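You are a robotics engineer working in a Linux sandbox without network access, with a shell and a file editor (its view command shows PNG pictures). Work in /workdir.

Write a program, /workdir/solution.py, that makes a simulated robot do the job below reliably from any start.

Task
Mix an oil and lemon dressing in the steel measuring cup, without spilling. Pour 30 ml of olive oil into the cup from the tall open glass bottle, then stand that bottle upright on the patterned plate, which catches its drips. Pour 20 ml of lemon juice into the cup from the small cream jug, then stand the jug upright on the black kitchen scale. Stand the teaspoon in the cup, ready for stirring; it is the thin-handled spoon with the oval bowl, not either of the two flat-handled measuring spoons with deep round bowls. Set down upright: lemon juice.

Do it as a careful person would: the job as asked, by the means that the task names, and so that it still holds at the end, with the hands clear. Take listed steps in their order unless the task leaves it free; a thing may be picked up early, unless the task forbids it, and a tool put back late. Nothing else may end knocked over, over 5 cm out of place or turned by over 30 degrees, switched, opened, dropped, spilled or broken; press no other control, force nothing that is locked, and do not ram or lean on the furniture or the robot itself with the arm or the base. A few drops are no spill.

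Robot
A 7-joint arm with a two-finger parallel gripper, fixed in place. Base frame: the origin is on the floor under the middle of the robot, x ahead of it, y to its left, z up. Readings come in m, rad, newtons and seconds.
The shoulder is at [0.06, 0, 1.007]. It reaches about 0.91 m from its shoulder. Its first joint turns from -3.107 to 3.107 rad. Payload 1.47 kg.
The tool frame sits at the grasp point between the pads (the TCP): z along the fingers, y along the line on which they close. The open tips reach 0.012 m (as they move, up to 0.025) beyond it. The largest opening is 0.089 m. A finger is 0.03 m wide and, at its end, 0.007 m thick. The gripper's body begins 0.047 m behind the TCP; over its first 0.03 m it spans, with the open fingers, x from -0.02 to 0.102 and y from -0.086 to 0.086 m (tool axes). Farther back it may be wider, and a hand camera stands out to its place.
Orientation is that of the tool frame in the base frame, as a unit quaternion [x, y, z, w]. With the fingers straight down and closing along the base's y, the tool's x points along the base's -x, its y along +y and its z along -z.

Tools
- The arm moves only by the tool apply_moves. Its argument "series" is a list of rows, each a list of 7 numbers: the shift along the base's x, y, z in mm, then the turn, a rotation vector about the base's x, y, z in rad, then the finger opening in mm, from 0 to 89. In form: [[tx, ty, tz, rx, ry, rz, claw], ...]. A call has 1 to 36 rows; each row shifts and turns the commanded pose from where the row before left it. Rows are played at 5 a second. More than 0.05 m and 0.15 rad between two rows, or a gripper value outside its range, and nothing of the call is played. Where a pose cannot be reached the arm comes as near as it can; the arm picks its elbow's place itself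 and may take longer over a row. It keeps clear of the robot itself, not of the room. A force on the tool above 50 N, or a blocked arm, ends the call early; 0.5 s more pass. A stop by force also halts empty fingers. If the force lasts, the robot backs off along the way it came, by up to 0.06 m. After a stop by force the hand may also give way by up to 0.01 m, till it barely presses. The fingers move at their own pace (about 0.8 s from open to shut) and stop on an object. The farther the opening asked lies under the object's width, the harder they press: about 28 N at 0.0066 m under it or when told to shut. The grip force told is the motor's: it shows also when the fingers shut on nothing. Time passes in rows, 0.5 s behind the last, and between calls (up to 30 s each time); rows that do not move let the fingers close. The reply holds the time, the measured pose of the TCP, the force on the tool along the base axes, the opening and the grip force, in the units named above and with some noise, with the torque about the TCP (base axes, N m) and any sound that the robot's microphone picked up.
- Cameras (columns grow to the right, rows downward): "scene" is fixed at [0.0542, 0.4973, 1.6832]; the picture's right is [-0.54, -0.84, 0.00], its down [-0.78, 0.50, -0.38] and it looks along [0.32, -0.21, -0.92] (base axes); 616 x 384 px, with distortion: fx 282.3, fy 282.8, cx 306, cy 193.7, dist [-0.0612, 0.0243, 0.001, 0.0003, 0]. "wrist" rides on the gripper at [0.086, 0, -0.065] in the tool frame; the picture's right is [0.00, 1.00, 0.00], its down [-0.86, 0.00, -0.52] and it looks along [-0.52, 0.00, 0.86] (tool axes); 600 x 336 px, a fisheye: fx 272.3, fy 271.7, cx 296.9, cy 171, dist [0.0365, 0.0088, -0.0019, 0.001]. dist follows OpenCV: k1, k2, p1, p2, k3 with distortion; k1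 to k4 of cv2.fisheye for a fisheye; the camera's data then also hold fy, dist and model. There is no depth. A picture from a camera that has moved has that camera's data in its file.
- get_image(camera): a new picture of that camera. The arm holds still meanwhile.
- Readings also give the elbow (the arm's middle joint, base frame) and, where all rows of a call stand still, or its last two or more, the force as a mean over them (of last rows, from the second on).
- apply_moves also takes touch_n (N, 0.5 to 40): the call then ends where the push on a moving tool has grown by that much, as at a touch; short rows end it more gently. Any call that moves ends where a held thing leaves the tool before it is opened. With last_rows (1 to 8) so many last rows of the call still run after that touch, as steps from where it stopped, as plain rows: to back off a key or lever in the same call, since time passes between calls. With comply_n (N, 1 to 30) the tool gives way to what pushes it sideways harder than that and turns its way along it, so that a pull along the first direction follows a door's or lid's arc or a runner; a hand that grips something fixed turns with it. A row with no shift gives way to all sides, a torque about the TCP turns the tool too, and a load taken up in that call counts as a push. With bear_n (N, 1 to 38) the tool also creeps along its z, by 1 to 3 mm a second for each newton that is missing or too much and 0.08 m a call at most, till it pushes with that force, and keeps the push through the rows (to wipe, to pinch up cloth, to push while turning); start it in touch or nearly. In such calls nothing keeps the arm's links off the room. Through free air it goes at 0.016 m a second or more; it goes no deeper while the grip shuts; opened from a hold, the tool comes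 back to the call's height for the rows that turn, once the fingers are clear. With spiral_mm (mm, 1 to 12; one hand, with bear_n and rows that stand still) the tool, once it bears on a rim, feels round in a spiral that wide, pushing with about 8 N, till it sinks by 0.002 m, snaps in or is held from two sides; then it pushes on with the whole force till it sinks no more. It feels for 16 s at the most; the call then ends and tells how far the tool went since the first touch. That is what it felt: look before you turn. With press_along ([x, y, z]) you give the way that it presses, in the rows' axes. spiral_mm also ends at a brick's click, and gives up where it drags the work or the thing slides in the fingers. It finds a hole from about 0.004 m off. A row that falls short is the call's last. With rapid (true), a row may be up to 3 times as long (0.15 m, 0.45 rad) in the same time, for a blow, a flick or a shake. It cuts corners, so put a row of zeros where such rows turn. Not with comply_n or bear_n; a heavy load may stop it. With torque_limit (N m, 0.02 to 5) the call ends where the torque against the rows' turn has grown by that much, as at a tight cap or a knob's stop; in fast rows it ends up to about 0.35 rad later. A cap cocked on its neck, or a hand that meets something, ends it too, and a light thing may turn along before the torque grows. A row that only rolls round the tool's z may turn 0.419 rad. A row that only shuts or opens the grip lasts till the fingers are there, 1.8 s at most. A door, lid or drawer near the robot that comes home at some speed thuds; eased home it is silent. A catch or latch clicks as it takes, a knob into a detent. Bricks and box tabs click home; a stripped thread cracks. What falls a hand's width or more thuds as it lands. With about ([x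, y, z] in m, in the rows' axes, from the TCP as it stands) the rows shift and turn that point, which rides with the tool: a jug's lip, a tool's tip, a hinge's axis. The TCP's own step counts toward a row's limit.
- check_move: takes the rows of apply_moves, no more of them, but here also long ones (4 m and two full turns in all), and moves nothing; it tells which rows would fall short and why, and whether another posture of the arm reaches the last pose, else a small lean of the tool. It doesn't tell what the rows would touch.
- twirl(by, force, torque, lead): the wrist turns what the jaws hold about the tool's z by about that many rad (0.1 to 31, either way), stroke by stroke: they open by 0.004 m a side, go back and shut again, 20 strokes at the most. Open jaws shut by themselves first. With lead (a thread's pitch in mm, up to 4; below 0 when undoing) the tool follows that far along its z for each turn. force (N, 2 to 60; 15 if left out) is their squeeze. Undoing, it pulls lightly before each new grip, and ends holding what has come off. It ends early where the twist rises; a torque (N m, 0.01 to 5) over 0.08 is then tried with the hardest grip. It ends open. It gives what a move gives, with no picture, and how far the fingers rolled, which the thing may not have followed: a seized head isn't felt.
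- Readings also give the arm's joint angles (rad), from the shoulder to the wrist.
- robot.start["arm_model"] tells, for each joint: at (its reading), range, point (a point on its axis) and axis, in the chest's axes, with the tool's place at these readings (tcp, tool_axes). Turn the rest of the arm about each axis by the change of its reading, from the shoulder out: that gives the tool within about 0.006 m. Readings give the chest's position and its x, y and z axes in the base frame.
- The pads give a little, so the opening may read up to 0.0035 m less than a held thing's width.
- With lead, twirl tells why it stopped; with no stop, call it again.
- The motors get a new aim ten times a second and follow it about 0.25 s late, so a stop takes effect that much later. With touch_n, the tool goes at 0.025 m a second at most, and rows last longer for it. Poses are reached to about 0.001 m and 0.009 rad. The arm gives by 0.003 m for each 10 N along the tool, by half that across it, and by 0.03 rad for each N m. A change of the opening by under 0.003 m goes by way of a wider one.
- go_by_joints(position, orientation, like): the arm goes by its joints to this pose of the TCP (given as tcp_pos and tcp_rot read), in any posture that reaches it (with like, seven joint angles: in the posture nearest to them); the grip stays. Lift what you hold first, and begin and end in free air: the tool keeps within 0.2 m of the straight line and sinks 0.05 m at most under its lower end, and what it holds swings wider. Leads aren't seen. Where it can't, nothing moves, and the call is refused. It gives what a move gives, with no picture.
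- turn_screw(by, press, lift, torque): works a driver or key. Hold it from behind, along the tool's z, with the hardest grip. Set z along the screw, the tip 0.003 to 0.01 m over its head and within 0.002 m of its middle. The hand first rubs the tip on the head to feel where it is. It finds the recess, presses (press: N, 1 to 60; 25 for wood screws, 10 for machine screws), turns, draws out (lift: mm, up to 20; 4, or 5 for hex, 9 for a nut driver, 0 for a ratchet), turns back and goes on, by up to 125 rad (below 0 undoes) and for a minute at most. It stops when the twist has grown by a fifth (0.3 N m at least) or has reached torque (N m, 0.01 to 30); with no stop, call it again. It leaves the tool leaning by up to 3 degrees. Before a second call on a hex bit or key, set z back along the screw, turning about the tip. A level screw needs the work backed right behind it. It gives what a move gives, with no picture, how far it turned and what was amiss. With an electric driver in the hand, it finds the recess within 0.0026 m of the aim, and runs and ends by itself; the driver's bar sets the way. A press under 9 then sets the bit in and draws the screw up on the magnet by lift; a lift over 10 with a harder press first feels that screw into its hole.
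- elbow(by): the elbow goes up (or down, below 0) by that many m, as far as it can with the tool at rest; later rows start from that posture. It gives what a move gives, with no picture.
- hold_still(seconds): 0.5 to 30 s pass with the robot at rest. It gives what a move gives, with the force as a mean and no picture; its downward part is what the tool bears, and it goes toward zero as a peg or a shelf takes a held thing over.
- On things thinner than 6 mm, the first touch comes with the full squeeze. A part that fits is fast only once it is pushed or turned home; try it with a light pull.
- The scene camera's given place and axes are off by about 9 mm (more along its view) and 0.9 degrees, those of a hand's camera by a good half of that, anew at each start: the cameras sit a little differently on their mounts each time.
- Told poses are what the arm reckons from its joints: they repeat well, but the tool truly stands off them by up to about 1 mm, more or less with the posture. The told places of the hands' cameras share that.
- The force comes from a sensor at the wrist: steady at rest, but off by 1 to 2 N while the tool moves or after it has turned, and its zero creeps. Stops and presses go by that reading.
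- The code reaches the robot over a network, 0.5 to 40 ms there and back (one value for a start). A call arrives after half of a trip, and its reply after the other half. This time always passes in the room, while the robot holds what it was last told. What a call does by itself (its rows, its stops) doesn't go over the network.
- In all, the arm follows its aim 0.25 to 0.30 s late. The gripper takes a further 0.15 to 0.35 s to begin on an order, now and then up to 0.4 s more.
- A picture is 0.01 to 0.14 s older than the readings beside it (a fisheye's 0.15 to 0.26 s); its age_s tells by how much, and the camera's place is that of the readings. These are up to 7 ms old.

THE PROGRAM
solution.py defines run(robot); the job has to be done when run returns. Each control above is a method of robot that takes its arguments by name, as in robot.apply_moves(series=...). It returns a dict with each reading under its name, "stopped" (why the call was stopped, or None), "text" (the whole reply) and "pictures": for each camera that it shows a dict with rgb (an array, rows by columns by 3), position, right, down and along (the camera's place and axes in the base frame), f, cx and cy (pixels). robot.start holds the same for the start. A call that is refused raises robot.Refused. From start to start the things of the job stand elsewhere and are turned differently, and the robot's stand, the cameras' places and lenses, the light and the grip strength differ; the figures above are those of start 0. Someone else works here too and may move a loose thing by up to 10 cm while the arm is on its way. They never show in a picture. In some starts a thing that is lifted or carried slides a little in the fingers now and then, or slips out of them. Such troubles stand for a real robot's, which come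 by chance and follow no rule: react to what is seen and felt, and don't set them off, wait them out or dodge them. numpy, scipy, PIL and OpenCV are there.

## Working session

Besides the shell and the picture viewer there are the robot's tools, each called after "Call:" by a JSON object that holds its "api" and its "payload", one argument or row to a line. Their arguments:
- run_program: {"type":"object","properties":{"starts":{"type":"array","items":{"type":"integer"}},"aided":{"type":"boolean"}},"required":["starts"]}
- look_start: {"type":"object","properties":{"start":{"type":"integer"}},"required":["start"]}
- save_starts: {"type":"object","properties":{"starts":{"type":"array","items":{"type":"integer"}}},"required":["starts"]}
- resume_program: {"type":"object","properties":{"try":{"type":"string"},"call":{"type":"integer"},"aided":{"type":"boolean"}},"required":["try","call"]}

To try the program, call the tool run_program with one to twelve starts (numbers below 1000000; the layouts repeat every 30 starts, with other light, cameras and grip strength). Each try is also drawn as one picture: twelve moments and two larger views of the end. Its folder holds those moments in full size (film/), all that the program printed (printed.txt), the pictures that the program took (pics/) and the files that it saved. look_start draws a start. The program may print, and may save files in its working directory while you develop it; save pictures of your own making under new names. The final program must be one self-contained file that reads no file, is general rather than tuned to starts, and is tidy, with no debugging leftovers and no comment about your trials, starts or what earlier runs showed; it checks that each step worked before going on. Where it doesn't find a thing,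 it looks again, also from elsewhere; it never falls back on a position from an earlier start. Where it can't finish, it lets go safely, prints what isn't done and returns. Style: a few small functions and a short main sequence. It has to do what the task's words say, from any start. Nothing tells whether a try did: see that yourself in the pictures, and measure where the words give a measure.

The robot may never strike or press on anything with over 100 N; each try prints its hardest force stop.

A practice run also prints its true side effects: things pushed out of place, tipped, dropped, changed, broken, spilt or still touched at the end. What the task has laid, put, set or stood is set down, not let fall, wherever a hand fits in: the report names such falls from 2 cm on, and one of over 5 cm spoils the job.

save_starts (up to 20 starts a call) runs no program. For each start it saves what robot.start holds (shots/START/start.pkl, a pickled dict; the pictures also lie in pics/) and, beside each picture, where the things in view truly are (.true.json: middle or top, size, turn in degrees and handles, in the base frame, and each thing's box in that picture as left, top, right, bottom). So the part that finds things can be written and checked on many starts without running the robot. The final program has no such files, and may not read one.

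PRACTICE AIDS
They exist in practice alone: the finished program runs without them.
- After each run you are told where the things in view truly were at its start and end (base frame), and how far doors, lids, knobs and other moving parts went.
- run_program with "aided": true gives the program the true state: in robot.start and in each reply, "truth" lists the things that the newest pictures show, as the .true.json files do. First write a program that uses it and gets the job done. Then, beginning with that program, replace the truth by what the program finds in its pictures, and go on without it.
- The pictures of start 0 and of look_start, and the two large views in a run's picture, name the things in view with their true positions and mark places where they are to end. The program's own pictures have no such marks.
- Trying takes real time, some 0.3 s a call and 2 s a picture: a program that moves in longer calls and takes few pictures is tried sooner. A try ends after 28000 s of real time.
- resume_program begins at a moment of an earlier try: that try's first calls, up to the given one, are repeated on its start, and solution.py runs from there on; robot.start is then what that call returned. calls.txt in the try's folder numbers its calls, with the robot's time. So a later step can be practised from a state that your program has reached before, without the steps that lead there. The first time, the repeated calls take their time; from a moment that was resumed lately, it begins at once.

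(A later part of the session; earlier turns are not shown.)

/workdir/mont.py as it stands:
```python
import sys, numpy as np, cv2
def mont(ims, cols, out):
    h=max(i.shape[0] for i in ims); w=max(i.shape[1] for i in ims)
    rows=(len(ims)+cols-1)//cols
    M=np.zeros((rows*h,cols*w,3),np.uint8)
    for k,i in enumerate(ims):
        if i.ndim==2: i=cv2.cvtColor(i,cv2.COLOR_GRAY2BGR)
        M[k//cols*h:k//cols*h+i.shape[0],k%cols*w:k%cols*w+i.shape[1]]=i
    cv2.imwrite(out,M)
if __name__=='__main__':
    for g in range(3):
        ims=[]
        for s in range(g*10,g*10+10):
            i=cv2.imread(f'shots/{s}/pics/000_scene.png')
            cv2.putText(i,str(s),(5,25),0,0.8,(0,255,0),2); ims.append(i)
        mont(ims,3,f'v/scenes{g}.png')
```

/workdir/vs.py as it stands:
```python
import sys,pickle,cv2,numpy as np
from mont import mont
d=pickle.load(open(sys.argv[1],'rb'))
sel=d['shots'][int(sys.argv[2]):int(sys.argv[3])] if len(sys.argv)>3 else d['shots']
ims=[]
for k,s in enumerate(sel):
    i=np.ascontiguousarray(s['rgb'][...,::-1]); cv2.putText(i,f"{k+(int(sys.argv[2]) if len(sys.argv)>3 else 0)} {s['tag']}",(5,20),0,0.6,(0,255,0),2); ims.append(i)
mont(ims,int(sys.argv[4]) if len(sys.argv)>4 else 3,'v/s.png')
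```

```bash
cd /workdir; cat runs/007_start1/printed.txt; head -50 runs/007_start1/calls.txt; wc -l runs/007_start1/calls.txt; python3 vs.py runs/007_start1/e.pkl 0 20 4
```

```text
bottle [674, 397, 384, 482, 32, 368, 266] room 0.023 free 0.50 cost 0.78 pitch 0 az 95 h 0.027 [-1.9  0.6  0.3  1.6  0.9  2.1 -2.3]
[ 0.0112  0.     -0.0129 -0.0019  0.0047  0.0058 -0.0016]
grip 0.0632 28.5 [0.5, -3.9, -6.0]
lift [0.8, -4.5, -12.7] [0.58, -0.59, 0.48] 0.0632
[{'name': 'olive oil bottle', 'centre': [0.326, -0.328, 1.154], 'size': [0.064, 0.064, 0.268], 'yaw': -133.0, 'tilt': 0, 'foot_top_z': [1.02, 1.288]}]
inspect 7 [54.1005] [0.2035] [[ 0.6859 -0.0783  0.7235]] [0.0417]
78 36.1 [-0.9, -6.4, -9.0] [0.6, -0.07, -0.49] 0.0632 78.10273884161909 [([0.205, -0.227, 0.999], 78)] []

80 47.1 [-0.8, -6.4, -9.0] [0.61, -0.07, -0.47] 0.0632 79.58878979569748 [([0.205, -0.226, 0.995], 80)] []

81 58.4 [-0.9, -6.5, -9.1] [0.62, -0.05, -0.48] 0.0632 80.97154797305582 [([0.204, -0.227, 0.992], 81)] []

82 69.8 [-0.7, -6.6, -8.7] [0.57, -0.07, -0.47] 0.0632 81.84539558313446 [([0.204, -0.227, 0.99], 82)] []

83 81.2 [-1.2, -6.5, -8.7] [0.57, -0.07, -0.52] 0.0632 82.67901165666926 [([0.203, -0.228, 0.988], 83)] []
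.52, -8.76]
wrist_torque: [0.57, -0.06, -0.48]
gripper_width: 0.0632
gripper_force: 28.6
joint angles: [-1.454, 0.473, 0.351, 1.773, 0.113, 2.304, -1.449]
elbow: [0.0989, -0.1739, 1.246]
chest position: [-0.0001, -0.0002, 1.0069]
chest axes: [[1.0, 0.0, 0.0], [0.0, 1.0, 0.0001], [0.0, -0.0001, 1.0]]
None
stopped in row 11: the force on the tool changed by as much as was asked; the commanded pose now lies on the row's line, as far along as the tool got [-0.0008 -0.002  -0.0027] [-0.4, -0.2, -4.4]
jug [1662, 667, 657, 657, 400, 449, 411] room 0.017 free 0.41 cost 1.11 pitch 63 az -52 h 0.041 [ 1.4 -1.  -0.3  2.5 -0.7  1.8  1.9]
[-0.1061  0.0185  0.0507  0.0125  0.0372 -0.0559 -0.0552]
grip 0.0668 27.9 [0.2, -0.5, -1.4]
lift [0.0, -0.6, -4.5] [-0.02, -0.17, 0.09] 0.0668
[{'name': 'lemon juice jug', 'centre': [0.306, 0.063, 1.071], 'size': [0.115, 0.075, 0.1], 'yaw': 167.0, 'tilt': 0, 'foot_top_z': [1.02, 1.121], 'handles': [[0.254, 0.074, 1.084]]}]
inspect 20 [65.449] [0.1503] [[-0.6846 -0.2641  0.6793]] [0.0231]
50 140.1 [-1.1, 1.4, 0.1] [-0.47, -0.23, 0.04] 0.0668 49.7057038094248 [([0.359, -0.093, 1.031], 50)] []

56 150.8 [-0.8, 1.4, 0.2] [-0.51, -0.18, 0.03] 0.0668 56.05041366704048 [([0.359, -0.095, 1.026], 56)] []

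62 161.9 [-1.1, 1.3, 0.7] [-0.57, -0.19, -0.02] 0.0668 62.11206567709404 [([0.358, -0.097, 1.034], 62)] []

68 173.4 [-1.2, 1.1, 0.6] [-0.56, -0.17, -0.03] 0.0668 68.12678408727213 [([0.357, -0.1, 1.041], 68)] []
1.22, 1.14, 0.71]
wrist_torque: [-0.58, -0.19, -0.04]
gripper_width: 0.0668
gripper_force: 26.9
joint angles: [0.922, -1.016, -1.248, 2.07, -0.166, 1.679, 2.075]
elbow: [-0.046, -0.2212, 1.175]
chest position: [-0.0001, -0.0001, 1.0069]
chest axes: [[1.0, 0.0, 0.0], [0.0, 1.0, 0.0], [0.0, 0.0, 1.0]]
None
stopped in row 10: the force on the tool changed by as much as was asked; the commanded pose now lies on the row's line, as far along as the tool got [-0.0013  0.     -0.0001] [0.0, 0.0, -1.8]
1 1.8 s apply_moves
2 5.9 s go_by_joints
3 7.3 s go_by_joints
4 8.8 s go_by_joints
5 10.1 s go_by_joints
6 11.5 s go_by_joints
7 13.0 s go_by_joints
8 14.4 s go_by_joints
9 15.9 s go_by_joints
10 15.9 s get_image
11 17.9 s apply_moves
12 19.8 s apply_moves
13 19.9 s get_image
14 22.0 s apply_moves
15 22.1 s get_image
16 25.4 s apply_moves
17 28.6 s apply_moves
18 29.3 s apply_moves
19 31.1 s apply_moves
20 31.2 s get_image
21 33.3 s apply_moves
22 35.1 s apply_moves
23 36.1 s hold_still
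24 36.2 s get_image
25 36.2 s get_image
26 38.8 s hold_still
27 40.3 s apply_moves
28 42.1 s apply_moves
29 42.1 s get_image
30 44.3 s apply_moves
31 46.0 s apply_moves
32 47.1 s hold_still
33 47.1 s get_image
34 47.1 s get_image
35 49.7 s hold_still
36 51.5 s apply_moves
37 53.2 s apply_moves
38 53.2 s get_image
39 55.6 s apply_moves
40 57.4 s apply_moves
41 58.4 s hold_still
42 58.4 s get_image
43 58.5 s get_image
44 61.0 s hold_still
45 62.9 s apply_moves
46 64.6 s apply_moves
47 64.7 s get_image
48 67.0 s apply_moves
49 68.8 s apply_moves
50 69.8 s hold_still
137 runs/007_start1/calls.txt
```

View /workdir/v/s.png

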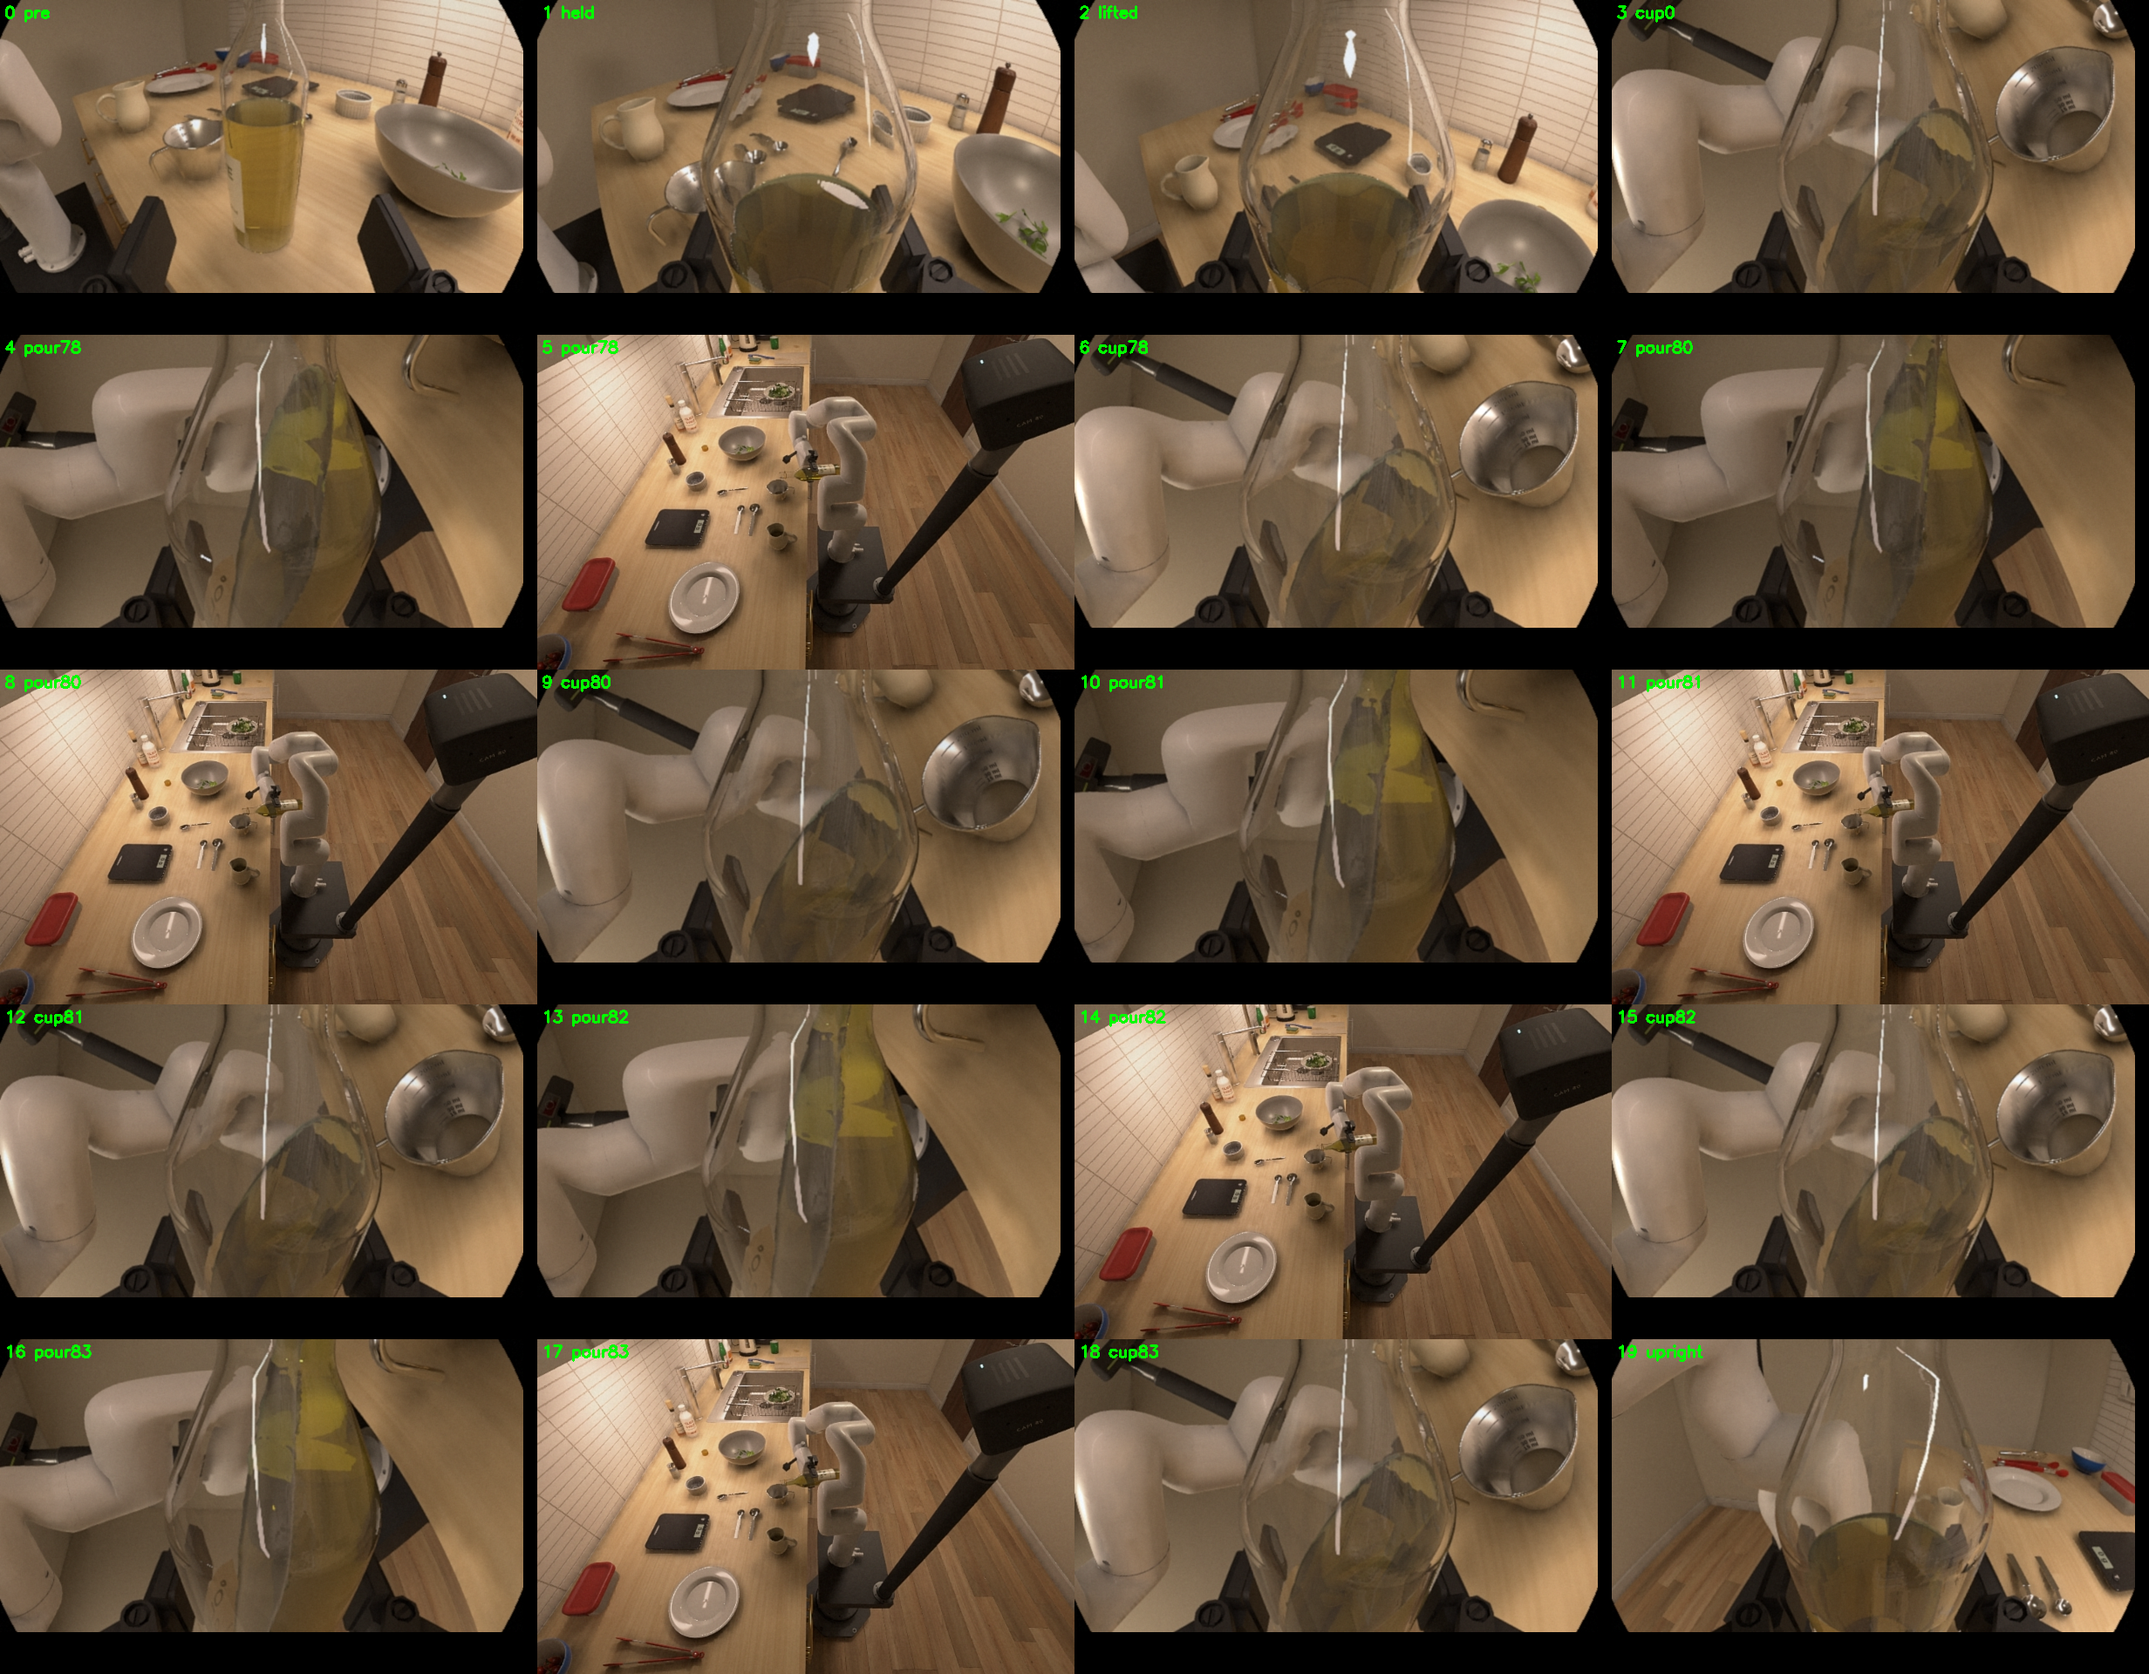

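```bash
cd /workdir; python3 vs.py runs/007_start1/e.pkl 20 39 4; python3 - <<'E'
import json,numpy as np,glob
for s in range(30):
    try: t=json.load(open(f'shots/{s}/pics/000_scene.true.json'))
    except Exception as e: continue
    T=t if isinstance(t,list) else t.get('things',t)
    T={x['name']:x for x in T}
    o=[]
    for n in ('kitchen scale pan','steel measuring cup','olive oil bottle','lemon juice jug','salad plate','teaspoon'):
        if n in T:
            c=T[n].get('centre',T[n].get('top')); o.append('%s %.2f@%4.0f'%(n[-6:],np.hypot(c[0]-0.06,c[1]),np.degrees(np.arctan2(c[1],c[0]-0.06))))
    print(s,o)
E
```

```text
0 ['le pan 0.78@  48', 'ng cup 0.34@  32', 'bottle 0.39@  12', 'ce jug 0.54@  91', ' plate 0.71@  69', 'aspoon 0.58@  24']
1 ['le pan 0.69@   0', 'ng cup 0.32@ -34', 'bottle 0.42@ -51', 'ce jug 0.25@  14', ' plate 0.56@  28', 'aspoon 0.54@ -22']
2 ['le pan 0.77@   7', 'ng cup 0.33@ -15', 'bottle 0.45@ -55', 'ce jug 0.40@  45', ' plate 0.70@  31', 'aspoon 0.66@ -13']
3 ['le pan 0.84@  52', 'ng cup 0.34@  67', 'bottle 0.27@  23', 'ce jug 0.59@  94', ' plate 0.69@  73', 'aspoon 0.53@  29']
4 ['le pan 0.77@  48', 'ng cup 0.35@  34', 'bottle 0.47@  17', 'ce jug 0.40@  74', ' plate 0.70@  68', 'aspoon 0.66@  31']
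5 ['le pan 0.84@  50', 'ng cup 0.38@  51', 'bottle 0.45@  14', 'ce jug 0.38@  89', ' plate 0.61@  69', 'aspoon 0.72@  38']
6 ['le pan 0.82@   2', 'ng cup 0.39@ -21', 'bottle 0.52@ -43', 'ce jug 0.41@  22', ' plate 0.74@  25', 'aspoon 0.60@ -22']
7 ['le pan 0.84@ -52', 'ng cup 0.37@ -82', 'bottle 0.60@ -92', 'ce jug 0.38@ -21', ' plate 0.62@ -34', 'aspoon 0.66@ -77']
8 ['le pan 0.84@  51', 'ng cup 0.31@  43', 'bottle 0.56@   8', 'ce jug 0.47@  95', ' plate 0.72@  72', 'aspoon 0.54@  22']
9 ['le pan 0.84@  52', 'ng cup 0.33@  23', 'bottle 0.47@  -2', 'ce jug 0.43@  89', ' plate 0.64@  74', 'aspoon 0.51@  26']
10 ['le pan 0.83@ -10', 'ng cup 0.38@ -47', 'bottle 0.67@ -61', 'ce jug 0.40@   2', ' plate 0.61@  14', 'aspoon 0.76@ -34']
11 ['le pan 0.79@  48', 'ng cup 0.32@  25', 'bottle 0.44@   3', 'ce jug 0.58@  96', ' plate 0.67@  71', 'aspoon 0.65@  24']
12 ['le pan 0.82@  -5', 'ng cup 0.42@ -20', 'bottle 0.39@ -43', 'ce jug 0.35@  15', ' plate 0.70@  16', 'aspoon 0.67@ -32']
13 ['le pan 0.82@   1', 'ng cup 0.42@ -35', 'bottle 0.50@ -61', 'ce jug 0.54@  47', ' plate 0.74@  24', 'aspoon 0.63@ -20']
14 ['le pan 0.77@  48', 'ng cup 0.31@  59', 'bottle 0.35@   6', 'ce jug 0.41@  85', ' plate 0.65@  71', 'aspoon 0.60@  26']
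15 ['le pan 0.82@   1', 'ng cup 0.48@ -27', 'bottle 0.36@ -37', 'ce jug 0.41@  47', ' plate 0.74@  30', 'aspoon 0.73@ -20']
16 ['le pan 0.84@ -13', 'ng cup 0.42@ -52', 'bottle 0.68@ -65', 'ce jug 0.35@ -14', ' plate 0.64@   8', 'aspoon 0.68@ -41']
17 ['le pan 0.79@ -51', 'ng cup 0.31@ -78', 'bottle 0.54@ -91', 'ce jug 0.39@ -22', ' plate 0.58@ -30', 'aspoon 0.63@ -74']
18 ['le pan 0.88@   3', 'ng cup 0.32@  20', 'bottle 0.40@ -21', 'ce jug 0.47@  56', ' plate 0.63@  25', 'aspoon 0.53@ -14']
19 ['le pan 0.89@   0', 'ng cup 0.32@  23', 'bottle 0.50@ -37', 'ce jug 0.47@  25', ' plate 0.72@  21', 'aspoon 0.46@  -8']
20 ['le pan 0.85@  55', 'ng cup 0.31@  39', 'bottle 0.47@   9', 'ce jug 0.48@  75', ' plate 0.87@  78', 'aspoon 0.54@  40']
21 ['le pan 0.82@  -3', 'ng cup 0.34@ -12', 'bottle 0.40@ -32', 'ce jug 0.46@  33', ' plate 0.62@  16', 'aspoon 0.69@ -27']
22 ['le pan 0.77@  48', 'ng cup 0.35@  47', 'bottle 0.49@  15', 'ce jug 0.51@  95', ' plate 0.62@  72', 'aspoon 0.64@  35']
23 ['le pan 0.77@  48', 'ng cup 0.43@  15', 'bottle 0.48@  -6', 'ce jug 0.43@  87', ' plate 0.61@  71', 'aspoon 0.60@  24']
24 ['le pan 0.84@  40', 'ng cup 0.27@  44', 'bottle 0.50@  13', 'ce jug 0.44@  83', ' plate 0.65@  68', 'aspoon 0.62@  15']
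25 ['le pan 0.70@ -48', 'ng cup 0.30@ -73', 'bottle 0.36@ -97', 'ce jug 0.41@  -2', ' plate 0.56@ -23', 'aspoon 0.57@ -80']
26 ['le pan 0.73@   0', 'ng cup 0.37@ -31', 'bottle 0.54@ -57', 'ce jug 0.45@  51', ' plate 0.55@  24', 'aspoon 0.65@ -25']
27 ['le pan 0.71@   0', 'ng cup 0.29@ -21', 'bottle 0.45@ -34', 'ce jug 0.42@  54', ' plate 0.58@  23', 'aspoon 0.67@ -20']
29 ['le pan 0.84@  45', 'ng cup 0.39@   5', 'bottle 0.65@  -8', 'ce jug 0.35@  66', ' plate 0.69@  68', 'aspoon 0.56@  21']
```

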